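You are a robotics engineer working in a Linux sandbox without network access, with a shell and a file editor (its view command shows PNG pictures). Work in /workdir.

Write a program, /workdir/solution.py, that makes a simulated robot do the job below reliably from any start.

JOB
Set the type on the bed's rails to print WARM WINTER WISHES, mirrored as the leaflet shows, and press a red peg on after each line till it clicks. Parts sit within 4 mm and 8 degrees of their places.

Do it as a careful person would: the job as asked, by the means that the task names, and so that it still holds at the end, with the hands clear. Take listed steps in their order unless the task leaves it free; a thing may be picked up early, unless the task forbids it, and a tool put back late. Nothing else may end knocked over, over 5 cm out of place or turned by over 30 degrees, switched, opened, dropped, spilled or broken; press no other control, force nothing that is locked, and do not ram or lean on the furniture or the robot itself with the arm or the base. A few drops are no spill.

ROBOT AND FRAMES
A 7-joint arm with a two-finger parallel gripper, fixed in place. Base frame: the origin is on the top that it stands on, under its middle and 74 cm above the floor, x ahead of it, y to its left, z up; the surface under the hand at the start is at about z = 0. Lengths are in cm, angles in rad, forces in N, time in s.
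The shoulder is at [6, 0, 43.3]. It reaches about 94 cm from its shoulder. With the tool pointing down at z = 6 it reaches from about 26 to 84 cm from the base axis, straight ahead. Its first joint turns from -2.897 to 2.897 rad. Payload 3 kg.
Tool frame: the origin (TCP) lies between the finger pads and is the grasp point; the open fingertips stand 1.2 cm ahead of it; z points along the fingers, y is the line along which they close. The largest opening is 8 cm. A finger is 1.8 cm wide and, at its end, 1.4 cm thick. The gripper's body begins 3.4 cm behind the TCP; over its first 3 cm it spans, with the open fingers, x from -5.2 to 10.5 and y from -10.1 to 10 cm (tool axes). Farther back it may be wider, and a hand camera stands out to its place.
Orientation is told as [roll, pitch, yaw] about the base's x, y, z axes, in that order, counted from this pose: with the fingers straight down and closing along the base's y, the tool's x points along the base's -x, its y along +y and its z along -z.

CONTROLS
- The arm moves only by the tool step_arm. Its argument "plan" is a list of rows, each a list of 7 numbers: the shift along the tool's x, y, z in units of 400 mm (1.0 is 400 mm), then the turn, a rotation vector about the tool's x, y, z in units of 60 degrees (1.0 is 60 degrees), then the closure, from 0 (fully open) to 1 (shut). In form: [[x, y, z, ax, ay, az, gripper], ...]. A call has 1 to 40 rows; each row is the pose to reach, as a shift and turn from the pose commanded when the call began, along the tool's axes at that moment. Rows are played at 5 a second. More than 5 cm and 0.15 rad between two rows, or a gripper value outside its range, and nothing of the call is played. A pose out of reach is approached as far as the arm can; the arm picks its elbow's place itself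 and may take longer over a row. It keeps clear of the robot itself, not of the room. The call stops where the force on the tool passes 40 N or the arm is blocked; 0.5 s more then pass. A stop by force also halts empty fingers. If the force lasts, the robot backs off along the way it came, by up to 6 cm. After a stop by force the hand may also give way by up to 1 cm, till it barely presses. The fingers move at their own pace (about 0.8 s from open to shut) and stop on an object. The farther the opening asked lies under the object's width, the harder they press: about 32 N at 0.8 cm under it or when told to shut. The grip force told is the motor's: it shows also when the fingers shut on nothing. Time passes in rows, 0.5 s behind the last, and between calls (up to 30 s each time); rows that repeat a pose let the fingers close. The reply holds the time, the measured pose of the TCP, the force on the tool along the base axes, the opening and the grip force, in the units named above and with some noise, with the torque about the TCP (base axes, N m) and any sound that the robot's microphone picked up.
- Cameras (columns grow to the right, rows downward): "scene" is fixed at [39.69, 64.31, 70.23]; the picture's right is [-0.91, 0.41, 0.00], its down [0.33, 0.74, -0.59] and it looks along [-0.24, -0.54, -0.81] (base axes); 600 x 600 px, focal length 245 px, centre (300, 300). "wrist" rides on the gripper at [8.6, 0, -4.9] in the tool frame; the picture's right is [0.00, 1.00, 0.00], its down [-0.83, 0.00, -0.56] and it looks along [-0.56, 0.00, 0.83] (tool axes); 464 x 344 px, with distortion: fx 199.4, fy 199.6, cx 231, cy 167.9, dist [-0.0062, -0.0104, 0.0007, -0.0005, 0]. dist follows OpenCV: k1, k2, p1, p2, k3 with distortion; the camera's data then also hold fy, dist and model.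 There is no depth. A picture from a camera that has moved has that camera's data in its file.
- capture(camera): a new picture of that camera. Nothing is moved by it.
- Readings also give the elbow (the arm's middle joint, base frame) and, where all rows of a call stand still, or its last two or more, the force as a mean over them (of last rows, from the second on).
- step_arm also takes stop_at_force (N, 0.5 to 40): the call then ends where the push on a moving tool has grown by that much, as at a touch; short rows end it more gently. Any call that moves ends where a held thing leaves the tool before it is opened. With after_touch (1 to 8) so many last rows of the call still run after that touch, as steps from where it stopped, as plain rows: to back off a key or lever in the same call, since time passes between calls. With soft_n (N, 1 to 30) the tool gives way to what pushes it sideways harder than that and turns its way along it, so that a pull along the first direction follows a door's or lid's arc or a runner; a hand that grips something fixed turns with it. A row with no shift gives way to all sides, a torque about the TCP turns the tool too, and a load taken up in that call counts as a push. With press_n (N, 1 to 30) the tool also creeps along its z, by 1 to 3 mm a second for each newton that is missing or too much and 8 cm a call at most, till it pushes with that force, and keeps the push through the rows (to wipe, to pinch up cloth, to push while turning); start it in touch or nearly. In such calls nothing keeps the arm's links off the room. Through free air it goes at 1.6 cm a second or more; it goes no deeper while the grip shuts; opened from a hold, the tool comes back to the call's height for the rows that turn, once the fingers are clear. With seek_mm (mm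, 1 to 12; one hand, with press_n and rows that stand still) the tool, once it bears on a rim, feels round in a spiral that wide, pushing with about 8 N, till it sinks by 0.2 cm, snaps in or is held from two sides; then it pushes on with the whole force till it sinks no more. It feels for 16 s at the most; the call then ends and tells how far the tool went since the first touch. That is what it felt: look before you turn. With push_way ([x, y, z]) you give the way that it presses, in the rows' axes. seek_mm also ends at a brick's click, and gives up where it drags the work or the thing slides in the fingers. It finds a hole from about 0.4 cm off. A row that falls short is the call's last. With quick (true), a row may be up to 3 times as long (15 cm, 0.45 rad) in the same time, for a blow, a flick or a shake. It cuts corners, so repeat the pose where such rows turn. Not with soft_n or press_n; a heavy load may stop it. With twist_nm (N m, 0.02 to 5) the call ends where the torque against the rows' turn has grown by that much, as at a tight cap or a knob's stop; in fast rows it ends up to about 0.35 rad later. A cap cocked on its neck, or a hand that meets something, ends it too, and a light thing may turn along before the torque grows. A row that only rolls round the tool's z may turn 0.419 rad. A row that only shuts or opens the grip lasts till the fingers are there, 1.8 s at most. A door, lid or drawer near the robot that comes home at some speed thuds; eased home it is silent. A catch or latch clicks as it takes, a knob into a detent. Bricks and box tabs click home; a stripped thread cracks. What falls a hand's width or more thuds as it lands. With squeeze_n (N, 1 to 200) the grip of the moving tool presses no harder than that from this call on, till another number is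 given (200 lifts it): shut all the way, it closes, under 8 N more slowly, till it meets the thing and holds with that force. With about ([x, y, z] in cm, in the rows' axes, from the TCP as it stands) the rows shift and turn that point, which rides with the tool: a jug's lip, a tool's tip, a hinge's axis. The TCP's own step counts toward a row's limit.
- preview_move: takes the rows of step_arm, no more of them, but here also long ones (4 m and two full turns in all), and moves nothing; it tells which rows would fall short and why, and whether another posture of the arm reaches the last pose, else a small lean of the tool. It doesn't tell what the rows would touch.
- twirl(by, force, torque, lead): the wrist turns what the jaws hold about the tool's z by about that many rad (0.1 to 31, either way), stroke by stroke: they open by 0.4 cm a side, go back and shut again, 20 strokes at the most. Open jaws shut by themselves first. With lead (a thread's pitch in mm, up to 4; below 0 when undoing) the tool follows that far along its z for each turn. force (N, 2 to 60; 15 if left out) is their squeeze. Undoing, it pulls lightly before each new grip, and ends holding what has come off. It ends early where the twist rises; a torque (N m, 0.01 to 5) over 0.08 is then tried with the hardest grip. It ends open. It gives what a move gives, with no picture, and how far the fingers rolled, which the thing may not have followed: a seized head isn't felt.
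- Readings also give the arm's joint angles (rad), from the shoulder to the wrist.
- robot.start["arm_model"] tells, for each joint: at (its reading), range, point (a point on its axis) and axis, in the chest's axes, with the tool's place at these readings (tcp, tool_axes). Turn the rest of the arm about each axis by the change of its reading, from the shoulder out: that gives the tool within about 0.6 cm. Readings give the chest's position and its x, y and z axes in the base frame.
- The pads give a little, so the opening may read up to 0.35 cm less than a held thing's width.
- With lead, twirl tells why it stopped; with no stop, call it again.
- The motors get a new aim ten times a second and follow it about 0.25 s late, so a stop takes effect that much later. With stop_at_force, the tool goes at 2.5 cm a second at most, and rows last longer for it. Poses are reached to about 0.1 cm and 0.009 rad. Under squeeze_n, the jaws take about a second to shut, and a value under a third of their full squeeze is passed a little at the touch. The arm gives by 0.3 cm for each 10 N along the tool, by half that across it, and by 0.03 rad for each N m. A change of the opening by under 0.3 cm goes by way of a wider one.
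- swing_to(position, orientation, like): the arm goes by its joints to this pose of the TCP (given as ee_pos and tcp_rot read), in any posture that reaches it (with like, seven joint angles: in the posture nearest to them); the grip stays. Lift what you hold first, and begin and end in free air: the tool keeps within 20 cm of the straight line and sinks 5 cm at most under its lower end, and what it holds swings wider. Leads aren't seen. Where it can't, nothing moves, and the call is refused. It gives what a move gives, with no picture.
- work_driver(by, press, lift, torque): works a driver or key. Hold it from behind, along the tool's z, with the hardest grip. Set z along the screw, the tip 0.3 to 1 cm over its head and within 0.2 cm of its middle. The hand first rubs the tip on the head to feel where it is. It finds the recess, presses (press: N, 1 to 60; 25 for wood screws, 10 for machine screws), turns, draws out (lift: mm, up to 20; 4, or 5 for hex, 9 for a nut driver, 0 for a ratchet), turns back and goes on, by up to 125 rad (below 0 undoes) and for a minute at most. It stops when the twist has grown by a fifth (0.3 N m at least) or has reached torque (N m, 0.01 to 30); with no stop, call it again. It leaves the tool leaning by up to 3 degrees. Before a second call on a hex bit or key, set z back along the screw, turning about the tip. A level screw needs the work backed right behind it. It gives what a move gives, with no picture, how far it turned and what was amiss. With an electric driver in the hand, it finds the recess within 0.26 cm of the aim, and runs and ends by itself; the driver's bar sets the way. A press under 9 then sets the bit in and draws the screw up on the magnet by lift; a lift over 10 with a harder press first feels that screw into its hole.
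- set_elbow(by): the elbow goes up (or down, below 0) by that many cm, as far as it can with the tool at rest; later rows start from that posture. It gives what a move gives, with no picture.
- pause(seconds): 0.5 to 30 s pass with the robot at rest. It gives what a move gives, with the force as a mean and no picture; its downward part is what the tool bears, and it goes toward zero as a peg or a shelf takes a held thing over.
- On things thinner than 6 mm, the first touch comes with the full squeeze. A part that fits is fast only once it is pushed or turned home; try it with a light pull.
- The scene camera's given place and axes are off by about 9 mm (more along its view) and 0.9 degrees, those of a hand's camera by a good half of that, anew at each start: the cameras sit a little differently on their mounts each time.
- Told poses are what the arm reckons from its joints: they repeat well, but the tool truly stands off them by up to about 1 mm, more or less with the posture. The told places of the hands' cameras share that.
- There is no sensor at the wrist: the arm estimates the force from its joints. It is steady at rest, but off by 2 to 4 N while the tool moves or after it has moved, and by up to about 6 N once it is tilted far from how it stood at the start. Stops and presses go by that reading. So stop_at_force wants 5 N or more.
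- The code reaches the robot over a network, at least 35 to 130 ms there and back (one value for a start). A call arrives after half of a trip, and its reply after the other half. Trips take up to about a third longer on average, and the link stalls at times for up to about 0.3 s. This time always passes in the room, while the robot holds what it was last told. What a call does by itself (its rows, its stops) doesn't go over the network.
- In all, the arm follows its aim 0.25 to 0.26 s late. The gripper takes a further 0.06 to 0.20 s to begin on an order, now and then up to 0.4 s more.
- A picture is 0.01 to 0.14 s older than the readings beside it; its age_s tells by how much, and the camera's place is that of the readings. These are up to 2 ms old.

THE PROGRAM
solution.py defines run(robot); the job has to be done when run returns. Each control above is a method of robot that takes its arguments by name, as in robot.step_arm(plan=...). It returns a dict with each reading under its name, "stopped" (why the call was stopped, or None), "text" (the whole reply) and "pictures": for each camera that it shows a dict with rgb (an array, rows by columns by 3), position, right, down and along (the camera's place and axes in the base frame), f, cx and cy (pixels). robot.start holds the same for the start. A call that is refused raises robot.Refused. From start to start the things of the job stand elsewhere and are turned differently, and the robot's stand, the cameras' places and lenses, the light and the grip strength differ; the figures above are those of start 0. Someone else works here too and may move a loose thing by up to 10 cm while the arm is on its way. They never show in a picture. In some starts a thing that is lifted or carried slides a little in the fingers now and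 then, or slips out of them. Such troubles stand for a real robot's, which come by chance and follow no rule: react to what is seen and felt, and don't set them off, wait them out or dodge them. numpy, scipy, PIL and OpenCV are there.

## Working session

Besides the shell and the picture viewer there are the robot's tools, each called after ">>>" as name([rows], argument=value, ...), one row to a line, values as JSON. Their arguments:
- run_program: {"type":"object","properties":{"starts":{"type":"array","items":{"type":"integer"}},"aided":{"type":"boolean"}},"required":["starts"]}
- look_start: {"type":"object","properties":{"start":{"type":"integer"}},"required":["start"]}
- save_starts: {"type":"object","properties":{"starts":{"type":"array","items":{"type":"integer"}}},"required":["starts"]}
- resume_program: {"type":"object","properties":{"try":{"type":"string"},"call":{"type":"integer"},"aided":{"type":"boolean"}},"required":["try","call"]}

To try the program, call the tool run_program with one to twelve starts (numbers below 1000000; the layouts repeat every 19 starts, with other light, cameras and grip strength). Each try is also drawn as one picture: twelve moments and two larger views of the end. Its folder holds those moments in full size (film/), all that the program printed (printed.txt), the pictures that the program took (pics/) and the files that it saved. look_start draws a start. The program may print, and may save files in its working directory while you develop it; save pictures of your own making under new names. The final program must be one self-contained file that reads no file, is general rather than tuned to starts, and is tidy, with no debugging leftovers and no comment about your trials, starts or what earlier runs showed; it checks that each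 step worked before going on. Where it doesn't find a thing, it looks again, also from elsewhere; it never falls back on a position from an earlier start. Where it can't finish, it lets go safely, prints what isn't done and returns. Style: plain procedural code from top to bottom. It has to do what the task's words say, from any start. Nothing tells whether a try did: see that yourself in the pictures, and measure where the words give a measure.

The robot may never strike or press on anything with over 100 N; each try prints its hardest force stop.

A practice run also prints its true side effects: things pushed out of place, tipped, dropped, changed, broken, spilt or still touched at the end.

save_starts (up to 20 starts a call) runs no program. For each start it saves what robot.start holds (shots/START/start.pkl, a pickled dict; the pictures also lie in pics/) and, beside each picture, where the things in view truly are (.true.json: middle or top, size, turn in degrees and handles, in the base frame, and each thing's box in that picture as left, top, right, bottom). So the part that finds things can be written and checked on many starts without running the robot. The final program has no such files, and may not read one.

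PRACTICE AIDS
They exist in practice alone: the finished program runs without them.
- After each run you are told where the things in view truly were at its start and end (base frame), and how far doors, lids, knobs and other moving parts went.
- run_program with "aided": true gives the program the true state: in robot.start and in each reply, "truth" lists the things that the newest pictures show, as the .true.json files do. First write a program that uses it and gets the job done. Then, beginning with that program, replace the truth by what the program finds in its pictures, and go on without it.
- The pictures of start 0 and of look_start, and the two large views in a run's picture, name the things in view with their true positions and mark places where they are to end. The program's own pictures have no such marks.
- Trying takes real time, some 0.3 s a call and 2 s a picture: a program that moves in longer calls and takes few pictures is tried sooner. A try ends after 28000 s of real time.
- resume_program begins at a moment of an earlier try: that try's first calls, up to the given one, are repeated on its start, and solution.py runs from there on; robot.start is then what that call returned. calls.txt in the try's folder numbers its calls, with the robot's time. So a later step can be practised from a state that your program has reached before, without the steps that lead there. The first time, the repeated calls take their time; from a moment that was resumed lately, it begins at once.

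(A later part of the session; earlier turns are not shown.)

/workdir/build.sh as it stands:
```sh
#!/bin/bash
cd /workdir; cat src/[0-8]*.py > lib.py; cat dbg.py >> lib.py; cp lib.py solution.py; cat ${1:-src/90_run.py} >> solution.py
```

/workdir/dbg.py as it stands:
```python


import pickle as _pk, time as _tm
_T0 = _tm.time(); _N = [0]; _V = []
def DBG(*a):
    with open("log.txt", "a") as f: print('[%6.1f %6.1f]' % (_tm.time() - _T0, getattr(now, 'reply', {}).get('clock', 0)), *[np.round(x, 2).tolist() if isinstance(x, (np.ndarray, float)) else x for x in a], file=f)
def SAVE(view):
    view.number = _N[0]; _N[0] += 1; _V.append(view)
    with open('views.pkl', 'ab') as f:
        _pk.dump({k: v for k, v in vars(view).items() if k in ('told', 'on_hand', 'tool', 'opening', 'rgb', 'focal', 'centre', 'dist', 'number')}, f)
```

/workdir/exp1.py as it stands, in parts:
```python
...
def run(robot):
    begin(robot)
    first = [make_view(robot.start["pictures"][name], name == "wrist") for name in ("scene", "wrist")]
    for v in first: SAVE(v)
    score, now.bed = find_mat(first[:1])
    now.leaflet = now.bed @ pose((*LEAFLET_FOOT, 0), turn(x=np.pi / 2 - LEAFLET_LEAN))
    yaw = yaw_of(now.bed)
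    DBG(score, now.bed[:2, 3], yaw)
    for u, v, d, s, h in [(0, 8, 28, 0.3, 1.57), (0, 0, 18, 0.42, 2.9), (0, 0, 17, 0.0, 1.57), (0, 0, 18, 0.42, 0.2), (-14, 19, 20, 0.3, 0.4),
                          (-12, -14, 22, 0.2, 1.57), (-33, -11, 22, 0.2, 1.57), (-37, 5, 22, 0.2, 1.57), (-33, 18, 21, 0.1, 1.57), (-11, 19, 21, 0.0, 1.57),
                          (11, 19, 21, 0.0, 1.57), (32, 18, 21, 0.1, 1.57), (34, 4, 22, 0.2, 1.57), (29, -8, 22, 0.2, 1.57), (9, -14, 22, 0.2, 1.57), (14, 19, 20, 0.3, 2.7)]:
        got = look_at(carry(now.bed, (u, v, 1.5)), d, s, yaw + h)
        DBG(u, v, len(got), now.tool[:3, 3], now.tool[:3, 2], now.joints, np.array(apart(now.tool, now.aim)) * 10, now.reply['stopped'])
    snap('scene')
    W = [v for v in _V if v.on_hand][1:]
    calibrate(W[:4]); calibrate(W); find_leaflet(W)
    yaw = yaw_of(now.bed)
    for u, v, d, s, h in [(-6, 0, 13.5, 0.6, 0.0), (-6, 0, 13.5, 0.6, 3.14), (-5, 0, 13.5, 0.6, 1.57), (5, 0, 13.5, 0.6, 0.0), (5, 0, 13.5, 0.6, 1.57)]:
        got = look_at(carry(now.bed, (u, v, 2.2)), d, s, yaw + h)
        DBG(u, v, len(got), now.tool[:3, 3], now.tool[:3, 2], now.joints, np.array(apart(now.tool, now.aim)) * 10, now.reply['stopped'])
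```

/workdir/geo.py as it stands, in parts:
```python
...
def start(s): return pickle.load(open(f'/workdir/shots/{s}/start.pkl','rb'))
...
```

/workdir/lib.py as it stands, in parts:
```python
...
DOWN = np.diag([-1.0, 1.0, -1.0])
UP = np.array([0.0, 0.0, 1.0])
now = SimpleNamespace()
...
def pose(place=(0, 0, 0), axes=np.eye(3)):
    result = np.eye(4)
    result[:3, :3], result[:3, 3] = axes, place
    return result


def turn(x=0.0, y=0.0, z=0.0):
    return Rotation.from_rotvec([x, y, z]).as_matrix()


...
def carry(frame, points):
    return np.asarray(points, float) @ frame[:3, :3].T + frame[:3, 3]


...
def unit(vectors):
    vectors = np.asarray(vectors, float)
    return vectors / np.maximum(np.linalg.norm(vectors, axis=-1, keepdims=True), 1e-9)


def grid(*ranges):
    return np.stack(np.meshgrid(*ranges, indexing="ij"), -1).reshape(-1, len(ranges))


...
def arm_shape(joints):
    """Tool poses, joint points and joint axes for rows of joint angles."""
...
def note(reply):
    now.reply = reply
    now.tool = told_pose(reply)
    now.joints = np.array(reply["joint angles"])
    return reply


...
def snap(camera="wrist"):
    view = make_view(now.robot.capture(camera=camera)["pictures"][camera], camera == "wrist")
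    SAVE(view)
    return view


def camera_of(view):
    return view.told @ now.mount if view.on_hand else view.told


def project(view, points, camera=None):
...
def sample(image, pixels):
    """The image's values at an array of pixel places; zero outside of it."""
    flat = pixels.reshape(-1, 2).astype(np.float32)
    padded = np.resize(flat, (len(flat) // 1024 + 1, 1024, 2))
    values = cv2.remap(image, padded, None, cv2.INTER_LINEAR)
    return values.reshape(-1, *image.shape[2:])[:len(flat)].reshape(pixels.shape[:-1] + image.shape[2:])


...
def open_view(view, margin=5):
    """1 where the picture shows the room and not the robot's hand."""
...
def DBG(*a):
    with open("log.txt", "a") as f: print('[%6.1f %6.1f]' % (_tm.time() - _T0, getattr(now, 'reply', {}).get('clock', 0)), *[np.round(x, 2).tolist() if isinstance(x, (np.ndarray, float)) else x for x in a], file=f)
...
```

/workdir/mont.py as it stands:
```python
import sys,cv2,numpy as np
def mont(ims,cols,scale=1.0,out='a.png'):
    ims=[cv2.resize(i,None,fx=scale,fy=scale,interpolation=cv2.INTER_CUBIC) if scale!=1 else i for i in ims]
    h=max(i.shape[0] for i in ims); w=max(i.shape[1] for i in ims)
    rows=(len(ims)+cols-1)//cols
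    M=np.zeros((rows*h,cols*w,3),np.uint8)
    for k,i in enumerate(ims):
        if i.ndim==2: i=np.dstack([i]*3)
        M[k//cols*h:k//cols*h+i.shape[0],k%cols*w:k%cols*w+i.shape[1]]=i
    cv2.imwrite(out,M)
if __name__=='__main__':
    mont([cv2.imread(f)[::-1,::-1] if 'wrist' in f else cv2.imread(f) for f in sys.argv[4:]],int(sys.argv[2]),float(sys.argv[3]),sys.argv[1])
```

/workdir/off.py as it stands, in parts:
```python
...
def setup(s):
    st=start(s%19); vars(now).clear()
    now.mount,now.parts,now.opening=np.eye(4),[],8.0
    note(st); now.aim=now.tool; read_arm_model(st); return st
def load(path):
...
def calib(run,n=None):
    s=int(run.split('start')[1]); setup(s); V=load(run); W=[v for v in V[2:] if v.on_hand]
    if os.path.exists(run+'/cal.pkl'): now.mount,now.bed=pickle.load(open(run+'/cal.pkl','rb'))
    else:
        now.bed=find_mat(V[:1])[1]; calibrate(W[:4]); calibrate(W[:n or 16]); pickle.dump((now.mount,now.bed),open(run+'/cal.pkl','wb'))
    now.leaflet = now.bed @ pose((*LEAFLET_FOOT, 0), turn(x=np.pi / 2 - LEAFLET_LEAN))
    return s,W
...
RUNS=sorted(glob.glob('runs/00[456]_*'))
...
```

View /workdir/a.png

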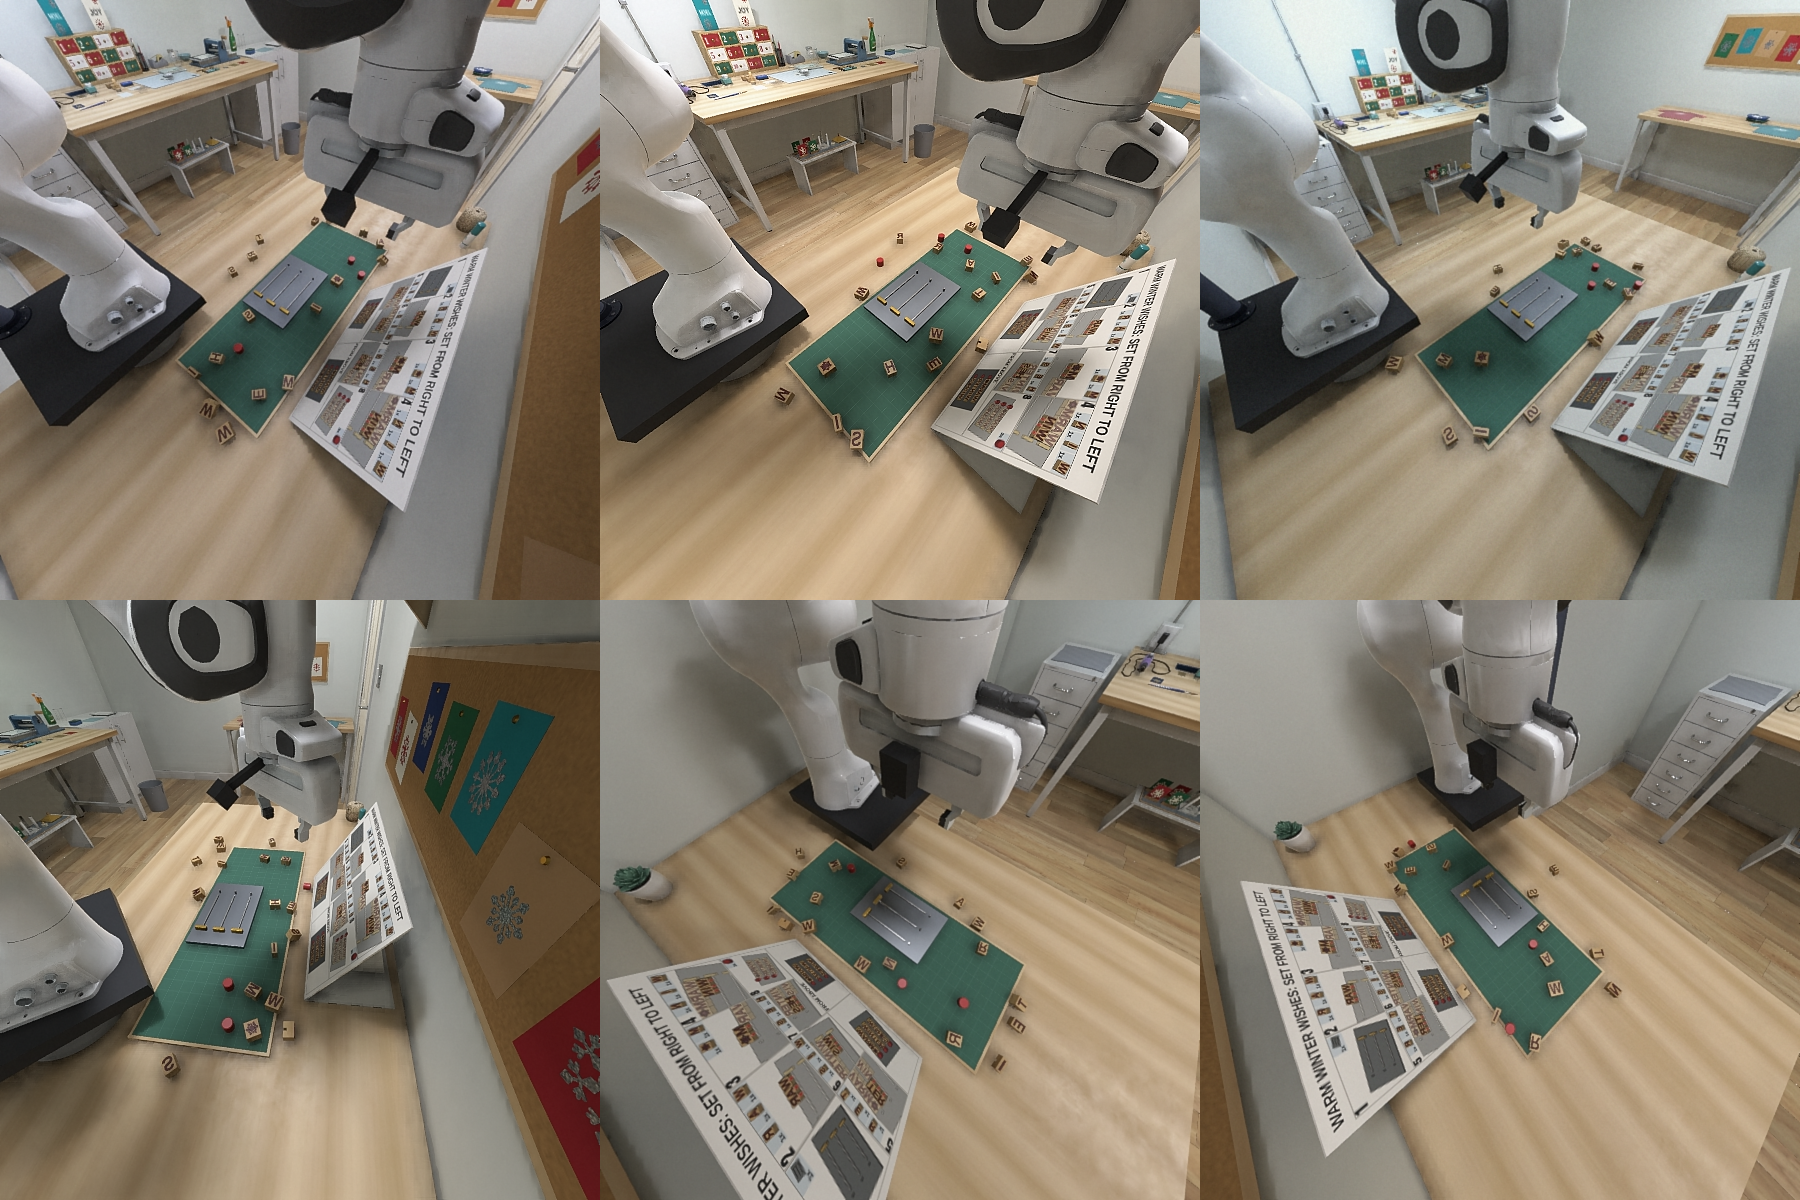

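```bash
cd /workdir && python3 - <<'EOF'
s=open('exp1.py').read()
head=s[:s.index("    for u, v, d, s, h in [(0, 8")]
open('exp2.py','w').write(head+'''
    for eye, at in [((25, 55, 55), (-16, 17, 65)), ((35, 40, 60), (-16, 17, 75)), ((5, 60, 55), (-16, 17, 60))]:
      done = False
      for roll in (0, 3.14, 1.57, -1.57):
        z = unit(np.array(at) - eye); y = unit(np.cross(UP, z)); x = np.cross(y, z)
        t = pose(eye, np.array([x, y, z]).T @ turn(z=roll) @ turn(y=0.3))
        try:
            r = note(robot.swing_to(position=t[:3, 3].tolist(), orientation=Rotation.from_matrix(t[:3, :3] @ DOWN.T).as_euler("xyz").tolist()))
            DBG(r['text']); snap(); break
        except robot.Refused as e:
            DBG('refused', e)
''')
EOF
./build.sh exp2.py
```

```text
(no output)
```

>>> run_program(starts=[9])

```text
start 9: the program ran to its end; ended at 9 s after 11 calls; force stops 0; side effects: none; picture: runs/009_start9/film.png
truly, at the start (base frame, cm): letter w block middle [50.2, 44.8, 1.2], turned 15.0 degrees; letter a block middle [70.5, 15.8, 2.1], turned -61.0 degrees; letter r block middle [66.9, 26.6, 2.1], turned -15.0 degrees; letter m block middle [21.5, -13.9, 2.1], turned 40.0 degrees; snowflake block middle [63.9, 8.3, 2.1], turned -139.0 degrees; letter w block middle [39.8, -19.5, 2.1], turned -84.0 degrees; letter i block middle [31.2, -8.7, 2.1], turned 154.0 degrees; letter n block middle [64.7, 43.5, 1.2], turned -96.0 degrees; letter t block middle [61.5, 39.2, 2.1], turned -135.0 degrees; letter e block middle [24.3, -18.8, 1.8], turned 114.0 degrees; letter r block middle [74.3, 22.8, 2.1], turned 34.0 degrees; letter w block middle [47.4, -10.2, 2.1], turned 4.0 degrees; letter i block middle [71.6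, 27.5, 2.1], turned 39.0 degrees; letter s block middle [49.0, -2.9, 2.1], turned 157.0 degrees; letter h block middle [39.5, -10.8, 2.1], turned 105.0 degrees; letter e block middle [65.3, 32.8, 2.1], turned -93.0 degrees
truly, at the end (base frame, cm): letter w block middle [50.2, 44.8, 1.2], turned 15.0 degrees; letter a block middle [70.5, 15.8, 2.1], turned -61.0 degrees; letter r block middle [66.9, 26.6, 2.1], turned -15.0 degrees; letter m block middle [21.5, -13.9, 2.1], turned 40.0 degrees; snowflake block middle [63.9, 8.3, 2.1], turned -139.0 degrees; letter w block middle [39.8, -19.5, 2.1], turned -84.0 degrees; letter i block middle [31.2, -8.7, 2.1], turned 154.0 degrees; letter n block middle [64.7, 43.5, 1.2], turned -96.0 degrees; letter t block middle [61.5, 39.2, 2.1], turned -135.0 degrees; letter e block middle [24.3, -18.8, 1.8], turned 114.0 degrees; letter r block middle [74.3, 22.8, 2.1], turned 34.0 degrees; letter w block middle [47.4, -10.2, 2.1], turned 4.0 degrees; letter i block middle [71.6, 27.5, 2.1], turned 39.0 degrees; letter s block middle [49.0, -2.9, 2.1], turned 157.0 degrees; letter h block middle [39.5, -10.8, 2.1], turned 105.0 degrees; letter e block middle [65.3, 32.8, 2.1], turned -93.0 degrees
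```

```bash
cd /workdir && grep -E "refused|joint" runs/009_start9/log.txt | cut -c1-200; python3 - <<'EOF'
from off import *
setup(9); V=load('runs/009_start9')
ims=[]
for v in V[2:]:
    im=cv2.resize(v.rgb[:,:,::-1],None,fx=2,fy=2,interpolation=cv2.INTER_CUBIC)
    for z in range(10,121,10):
        p=project(v,np.array([-16,17,z]))*2; cv2.circle(im,(int(p[0]),int(p[1])),3,(0,255,255),-1); cv2.putText(im,str(z),(int(p[0])+8,int(p[1])),0,0.5,(0,255,255))
    ims.append(im)
mont(ims,2,1.0,'a.png')
EOF
```

```text
[   0.6    0.0] refused it found no way there; nothing moved
[   0.7    0.0] refused it found no way there; nothing moved
[   0.9    0.0] refused it found no way there; nothing moved
joint angles: [0.63, 1.031, 0.677, 0.909, 1.002, 2.438, -3.218]
joint angles: [0.511, 0.7, 0.3, 1.04, 0.913, 2.747, -2.051]
[   9.2    8.7] refused it found no way there; nothing moved
[   9.4    8.7] refused it found no way there; nothing moved
[   9.7    8.7] refused it found no way there; nothing moved
[   9.9    8.7] refused it found no way there; nothing moved
```

View /workdir/a.png

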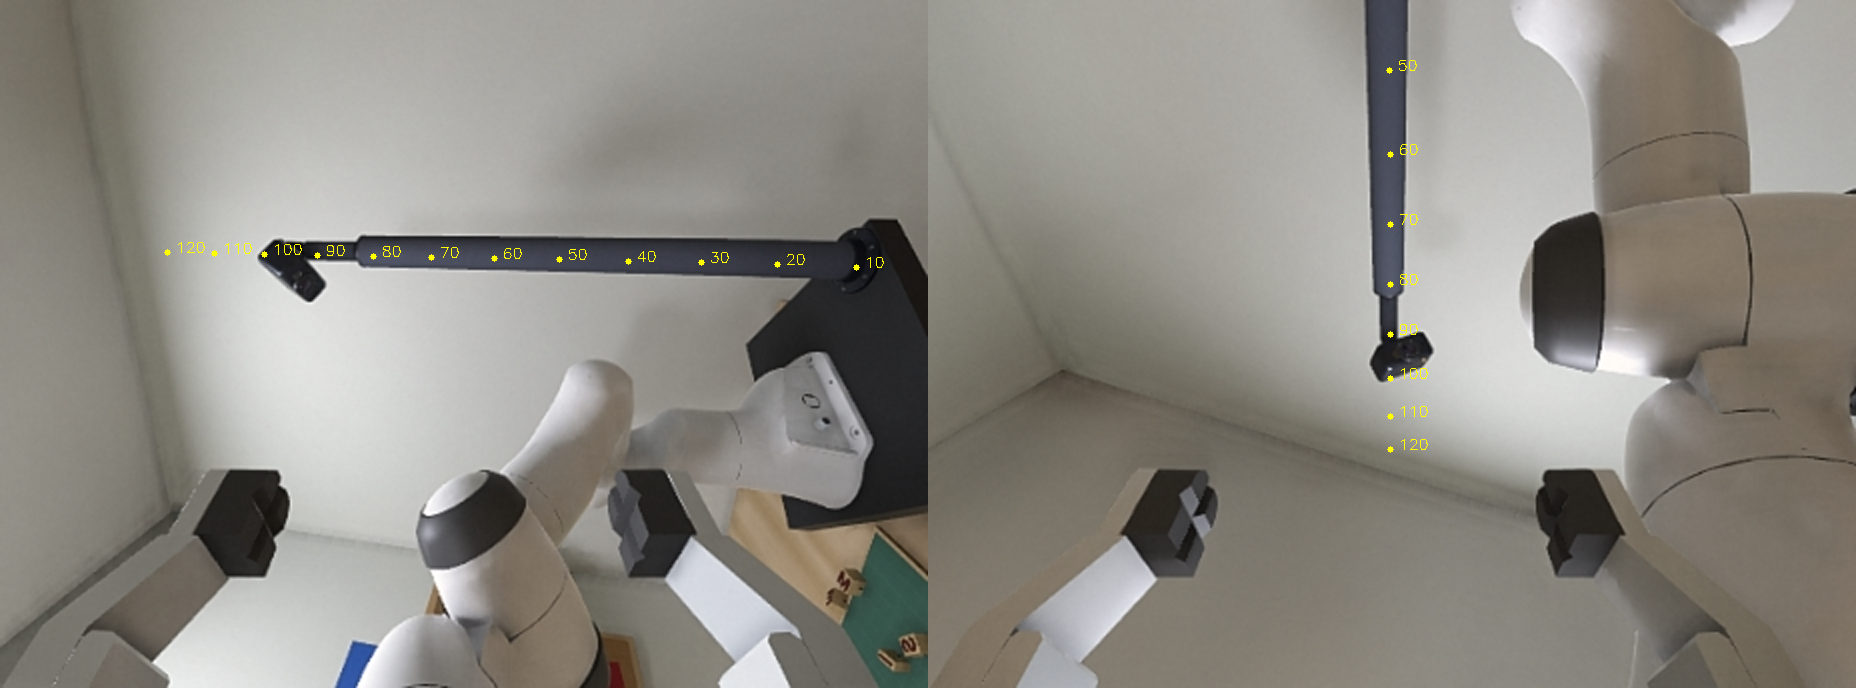

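```bash
cd /workdir && python3 - <<'EOF'
from off import *
st=setup(12)
for q in (now.joints,[0.42,-1.48,1.22,2.6,1.41,1.7,0.87],[0.39, -1.47, 1.08, 2.52, 1.38, 1.78, 0.9]):
    tools,pts,axes=arm_shape(np.array([q])); print('elbow',pts[0,3],'wrist',pts[0,5],'side',axes[0,5],'fore',axes[0,4],'elbow axis',axes[0,3],'tool',tools[0,:3,3])
for s in (7,11,13,14,16):
    setup(s); tools,pts,axes=arm_shape(now.joints[None]); print(s,'elbow',pts[0,3],'wrist',pts[0,5],'side',axes[0,5])
for r in ('006_start19','006_start25','006_start34'):
    V=load('runs/'+r); print(V[1].tool[:3,3], start(int(r[9:])%19)['ee_pos'])
import glob
fs=sorted(glob.glob('runs/006_start12/film/*')); print(fs)
ims=[cv2.imread(f) for f in fs[:8] ]
mont([ims[k][:330,150:450] for k in (0,1,2,3,4,7)],3,2.0,'a.png')
EOF
grep -v travel runs/006_start12/log.txt | cut -c1-160 | sed -n 5,14p
```

```text
elbow [-15.763 -10.145  65.433] wrist [-11.643  24.096  46.647] side [-0.944  0.329  0.001] fore [ 0.27   0.777 -0.569] elbow axis [-0.592 -0.332 -0.734] tool [-8.787 32.427 25.948]
elbow [-25.649  -5.673  48.986] wrist [-9.135 29.341 55.589] side [-0.798  0.574  0.186] fore [0.596 0.797 0.099] elbow axis [-0.218  0.279 -0.935] tool [-7.534 38.279 35.013]
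elbow [-25.473  -5.093  50.347] wrist [-9.656 29.135 61.326] side [-0.809  0.525  0.265] fore [0.578 0.793 0.191] elbow axis [-0.261  0.402 -0.877] tool [-9.626 39.357 41.292]
7 elbow [ 4.636 12.194 73.579] wrist [ 3.625 43.2   49.501] side [-1.    -0.023  0.   ]
11 elbow [ 3.918 11.577 73.772] wrist [ 1.031 44.58  52.689] side [-0.997 -0.078 -0.001]
13 elbow [ 3.564  3.755 75.659] wrist [ 5.221 35.112 52.066] side [-0.997  0.083  0.001]
14 elbow [ 2.719 10.999 73.892] wrist [-1.33  41.16  49.071] side [-0.994 -0.113  0.   ]
16 elbow [ 1.063 11.272 73.548] wrist [-6.739 40.192 48.151] side [-0.971 -0.238  0.002]
[27.15 40.18 27.66] [40.38, -22.44, 27.45]
[32.36 45.4  33.41] [38.78, 34.11, 25.42]
[53.56 13.07 25.9 ] [35.3, -23.54, 32.67]
['runs/006_start12/film/00_0s.png', 'runs/006_start12/film/01_5s.png', 'runs/006_start12/film/02_16s.png', 'runs/006_start12/film/03_21s.png', 'runs/006_start12/film/04_26s.png', 'runs/006_start12/film/05_32s.png', 'runs/006_start12/film/06_43s.png', 'runs/006_start12/film/07_48s.png', 'runs/006_start12/film/08_53s.png', 'runs/006_start12/film/09_53s.png', 'runs/006_start12/film/10_64s.png', 'runs/006_start12/film/11_67s.png']
[  31.4   14.6] 0 0 0 [-7.57, 38.49, 36.52] [-0.17, 0.09, -0.98] [0.4, -1.5, 1.18, 2.58, 1.39, 1.74, 0.86] [0.0, 0.0] None
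[  44.0   18.4] -14 19 0 [-9.45, 39.51, 41.16] [-0.23, 0.14, -0.96] [0.39, -1.47, 1.08, 2.52, 1.38, 1.78, 0.9] [0.0, 0.0] None
[  45.0   18.4] -12 -14 0 [-9.45, 39.51, 41.16] [-0.23, 0.14, -0.96] [0.39, -1.47, 1.08, 2.52, 1.38, 1.78, 0.9] [0.0, 0.0] None
[  55.8   22.9] -33 -11 0 [-14.61, 40.63, 50.78] [-0.36, 0.13, -0.93] [0.36, -1.33, 0.94, 2.32, 1.35, 1.89, 0.9] [0.0, 0.0] None
[  67.8   26.2] -37 5 0 [-14.61, 40.63, 50.78] [-0.36, 0.13, -0.93] [0.36, -1.33, 0.94, 2.32, 1.35, 1.89, 0.9] [0.0, 0.0] None
[  80.5   29.3] -33 18 0 [-14.61, 40.63, 50.78] [-0.36, 0.13, -0.93] [0.36, -1.33, 0.94, 2.32, 1.35, 1.89, 0.9] [0.0, 0.0] None
[  92.0   32.6] -11 19 0 [-14.61, 40.63, 50.78] [-0.36, 0.13, -0.93] [0.36, -1.33, 0.94, 2.32, 1.35, 1.89, 0.9] [0.0, 0.0] None
[ 101.0   36.1] 11 19 0 [-14.61, 40.63, 50.78] [-0.36, 0.13, -0.93] [0.36, -1.33, 0.94, 2.32, 1.35, 1.89, 0.9] [0.0, 0.0] None
[ 114.1   39.9] 32 18 0 [-14.61, 40.63, 50.78] [-0.36, 0.13, -0.93] [0.36, -1.33, 0.94, 2.32, 1.35, 1.89, 0.9] [0.0, 0.0] None
[ 125.2   43.3] 34 4 0 [-14.61, 40.63, 50.78] [-0.36, 0.13, -0.93] [0.36, -1.33, 0.94, 2.32, 1.35, 1.89, 0.9] [0.0, 0.0] None
```

View /workdir/a.png

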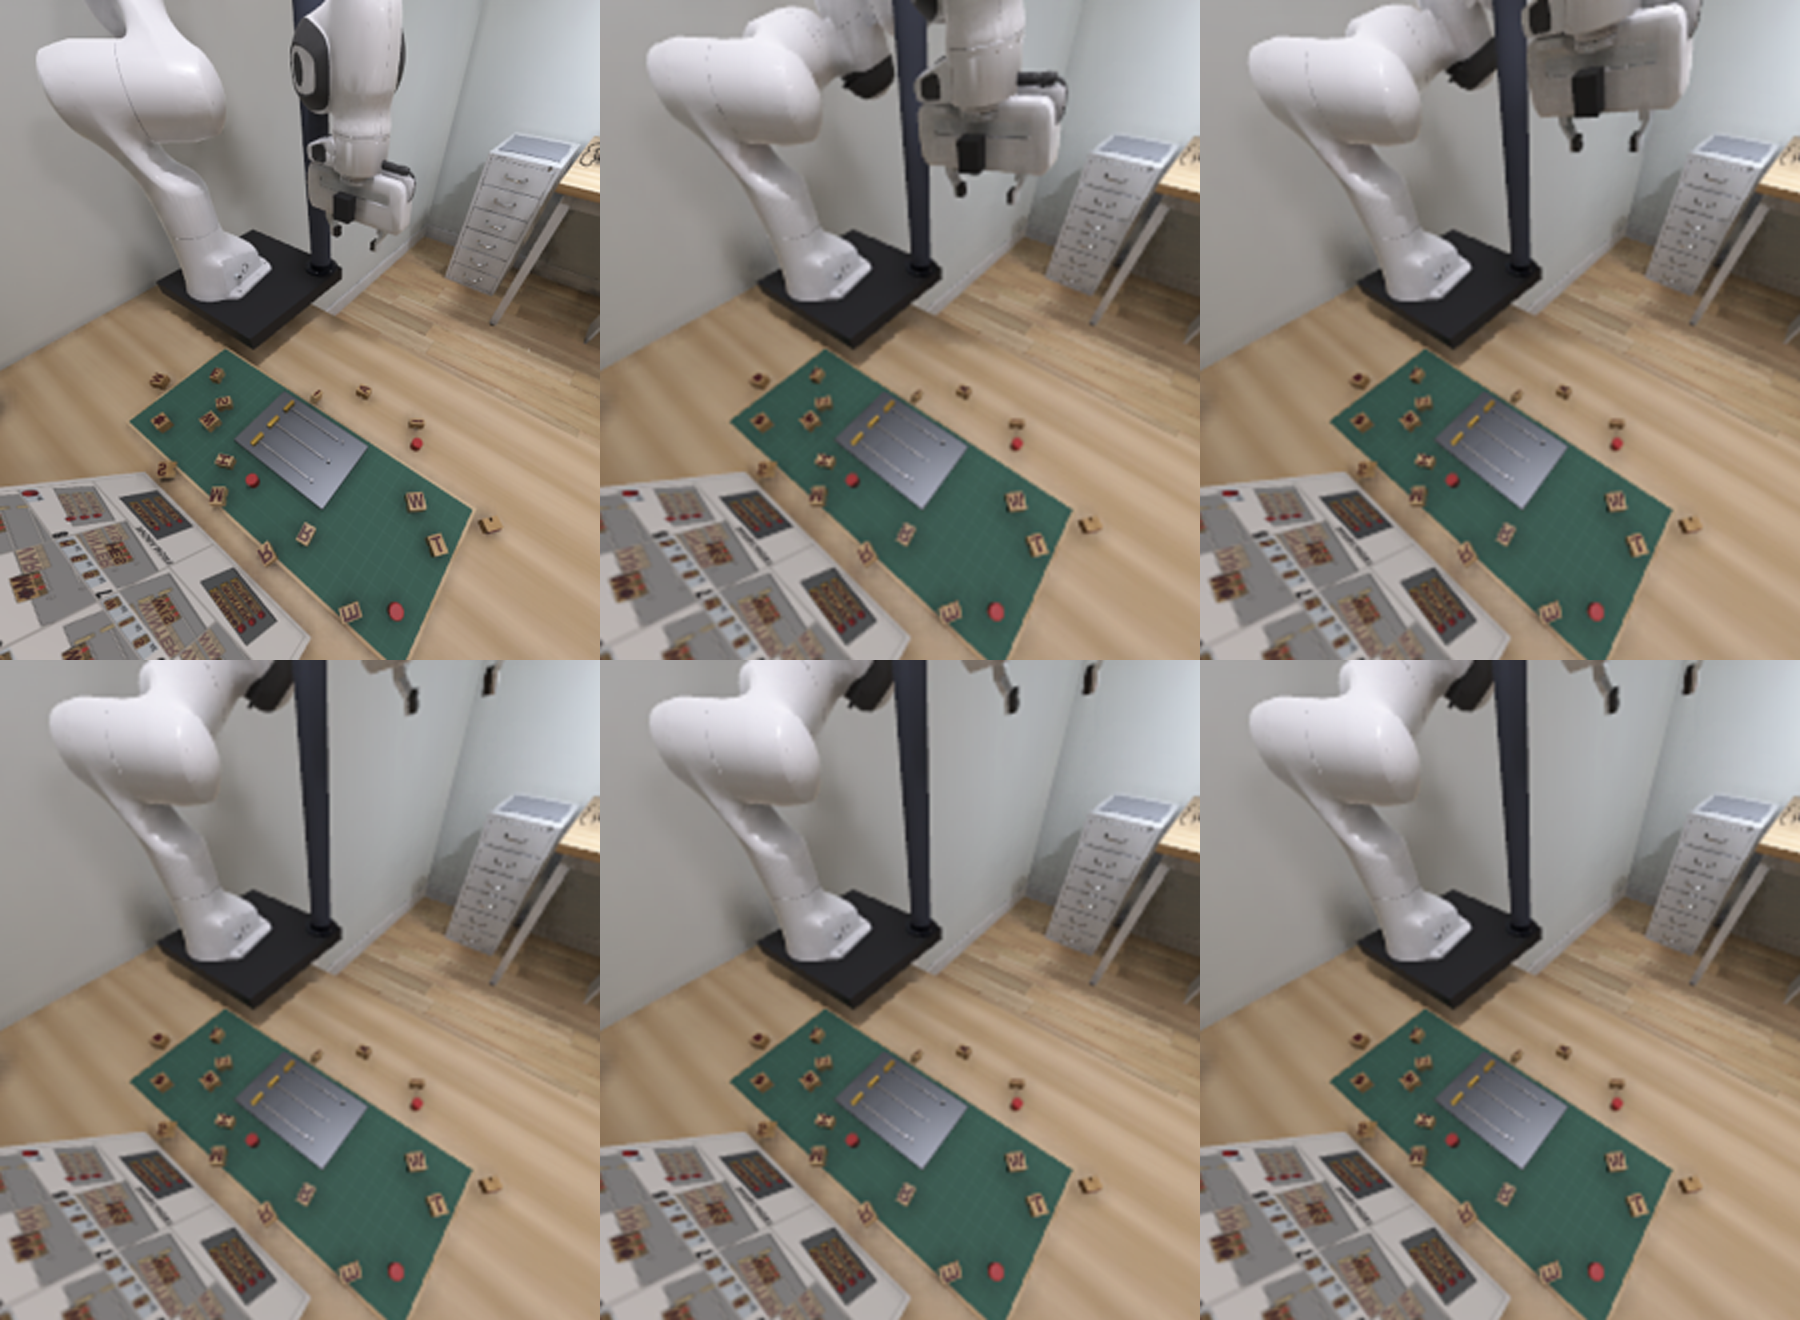

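>>> save_starts(starts=[31,50,69,88,107,126,145,164,26,45,30,49,32,51,33,52,35,54,22,27])

```text
shots/31: start.pkl, pics/000_scene.true.json, pics/000_wrist.true.json
shots/50: start.pkl, pics/000_scene.true.json, pics/000_wrist.true.json
shots/69: start.pkl, pics/000_scene.true.json, pics/000_wrist.true.json
shots/88: start.pkl, pics/000_scene.true.json, pics/000_wrist.true.json
shots/107: start.pkl, pics/000_scene.true.json, pics/000_wrist.true.json
shots/126: start.pkl, pics/000_scene.true.json, pics/000_wrist.true.json
shots/145: start.pkl, pics/000_scene.true.json, pics/000_wrist.true.json
shots/164: start.pkl, pics/000_scene.true.json, pics/000_wrist.true.json
shots/26: start.pkl, pics/000_scene.true.json, pics/000_wrist.true.json
shots/45: start.pkl, pics/000_scene.true.json, pics/000_wrist.true.json
shots/30: start.pkl, pics/000_scene.true.json, pics/000_wrist.true.json
shots/49: start.pkl, pics/000_scene.true.json, pics/000_wrist.true.json
shots/32: start.pkl, pics/000_scene.true.json, pics/000_wrist.true.json
shots/51: start.pkl, pics/000_scene.true.json, pics/000_wrist.true.json
shots/33: start.pkl, pics/000_scene.true.json, pics/000_wrist.true.json
shots/52: start.pkl, pics/000_scene.true.json, pics/000_wrist.true.json
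shots/35: start.pkl, pics/000_scene.true.json, pics/000_wrist.true.json
shots/54: start.pkl, pics/000_scene.true.json, pics/000_wrist.true.json
shots/22: start.pkl, pics/000_scene.true.json, pics/000_wrist.true.json
shots/27: start.pkl, pics/000_scene.true.json, pics/000_wrist.true.json
```

```bash
cd /workdir && python3 - <<'EOF'
from geo import *
import os
for s in sorted(int(d) for d in os.listdir('shots') if int(d)>18):
    st=start(s); print(s,s%19,st['ee_pos'],st['joint angles'],st['pictures']['scene']['position'])
EOF
```

```text
22 3 [34.81, 41.59, 33.24] [0.96, 0.009, 0.005, 2.335, 0.0, 0.799, 0.965] [ 5.51 64.55 70.18]
26 7 [3.67, 52.04, 25.79] [1.96, 0.202, -0.34, 2.323, 0.113, 0.632, 1.534] [21.34 64.06 52.91]
27 8 [18.66, 49.92, 35.26] [1.323, 0.002, 0.0, 2.283, 0.0, 0.857, 1.323] [39.16 49.6  53.59]
30 11 [-3.7, 38.35, 27.44] [0.937, -0.264, 0.939, 2.719, 0.375, 0.614, 1.55] [21.76 64.7  54.04]
31 12 [16.2, 52.05, 28.52] [1.36, 0.159, 0.017, 2.279, -0.005, 0.703, 1.381] [39.6  64.61 54.11]
32 13 [12.3, 48.16, 32.29] [1.4, -0.028, 0.04, 2.409, 0.002, 0.763, 1.438] [39.51 49.78 54.1 ]
33 14 [44.3, 21.46, 32.04] [0.454, -0.154, 0.059, 2.564, 0.014, 0.731, 0.501] [22.13 49.69 70.03]
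35 16 [11.65, 40.74, 32.69] [1.342, -0.25, 0.094, 2.644, 0.035, 0.745, 1.407] [21.95 64.5  54.09]
45 7 [-1.11, 51.89, 26.48] [2.232, 0.213, -0.52, 2.309, 0.173, 0.654, 1.583] [21.71 49.92 70.03]
49 11 [11.13, 46.8, 25.6] [1.485, 0.075, -0.023, 2.496, 0.003, 0.569, 1.457] [39.55 49.69 54.11]
50 12 [36.29, 32.24, 31.81] [0.785, -0.141, 0.031, 2.555, 0.007, 0.726, 0.812] [ 5.41 64.51 54.15]
51 13 [12.23, 40.36, 26.59] [1.347, -0.108, 0.072, 2.697, 0.014, 0.552, 1.405] [39.55 64.58 54.15]
52 14 [2.17, 39.69, 29.5] [0.962, -0.279, 0.744, 2.702, 0.305, 0.67, 1.445] [39.47 64.41 54.26]
54 16 [-6.55, 38.72, 30.42] [1.243, -0.264, 0.668, 2.672, 0.255, 0.695, 1.698] [21.78 64.7  54.04]
69 12 [9.0, 49.44, 33.28] [1.412, -0.021, 0.098, 2.37, 0.003, 0.792, 1.508] [39.45 64.6  54.19]
88 12 [-2.22, 41.76, 30.23] [0.902, -0.236, 0.89, 2.615, 0.286, 0.696, 1.557] [21.83 64.57 54.08]
107 12 [51.7, 21.46, 28.79] [0.44, 0.089, -0.002, 2.368, 0.002, 0.684, 0.438] [ 5.78 49.88 54.26]
126 12 [16.65, 36.58, 26.98] [1.279, -0.194, 0.009, 2.779, 0.003, 0.559, 1.285] [22.34 64.62 70.09]
145 12 [31.22, 37.15, 30.69] [0.911, -0.098, 0.063, 2.543, 0.01, 0.696, 0.969] [ 5.51 49.97 70.1 ]
164 12 [9.28, 41.34, 29.39] [1.258, -0.169, 0.241, 2.663, 0.065, 0.641, 1.443] [21.73 64.82 70.03]
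```

```bash
cd /workdir && rm -rf runs/006_start12 && cat > t7.py <<'EOF'
from off import *
lib.DBG=lambda *a:None
def logs(v): return np.log(cv2.GaussianBlur(v.rgb.astype(np.float32),(0,0),0.7)+10)
def table(W):
    sp=carry(now.bed,grid(np.arange(-44,44.,2),[-20,-17,-14,-11,20.5],[0])); out=[]
    for v in W:
        px=project(v,sp); ok=(sample(open_view(v),px)>.99)&(np.linalg.norm(sp-camera_of(v)[:3,3],axis=1)<40)
        out.append(sample(logs(v),px)[ok])
    out=np.vstack(out); return np.median(out-out.mean(1,keepdims=True),0), out
ims=[]
for run,k in [(a.split(':')[0],int(a.split(':')[1])) for a in sys.argv[1:]]:
    run=[r for r in RUNS if r.endswith('start'+run)][0]
    s,W=calib(run); t,out=table(W); v=W[k]; L=logs(v)-t
    print(run,t,np.percentile((out-t)@[1,0,-1],[5,50,95]),np.percentile((out-t)@[1,-2,1],[5,50,95]))
    warm=L@[1,0,-1]; ink=L@[1,-2,1]
    f=lambda a,lo,hi:np.clip((a-lo)/(hi-lo)*255,0,255).astype(np.uint8)[::-1,::-1]
    ims+=[v.rgb[::-1,::-1,::-1],f(warm,-.3,.5),f(ink,-.3,.7),f(L@[1,-1,0],-.2,1.0)]
mont(ims,4,1.0,'a.png')
EOF
python3 t7.py 5:12 13:9 17:10 18:7 10:10
```

```text
runs/005_start5 [ 0.133  0.    -0.134] [-0.075  0.001  0.108] [-0.057  0.001  0.039]
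runs/006_start13 [ 0.158  0.021 -0.178] [-0.18  0.    0.21] [-0.053 -0.     0.076]
runs/006_start17 [ 0.16   0.022 -0.183] [-0.318  0.     0.224] [-0.067  0.001  0.113]
runs/006_start18 [ 0.141  0.019 -0.161] [-0.078  0.001  0.194] [-0.074  0.001  0.036]
runs/005_start10 [ 0.176  0.029 -0.204] [-0.074  0.001  0.147] [-0.054 -0.001  0.034]
```

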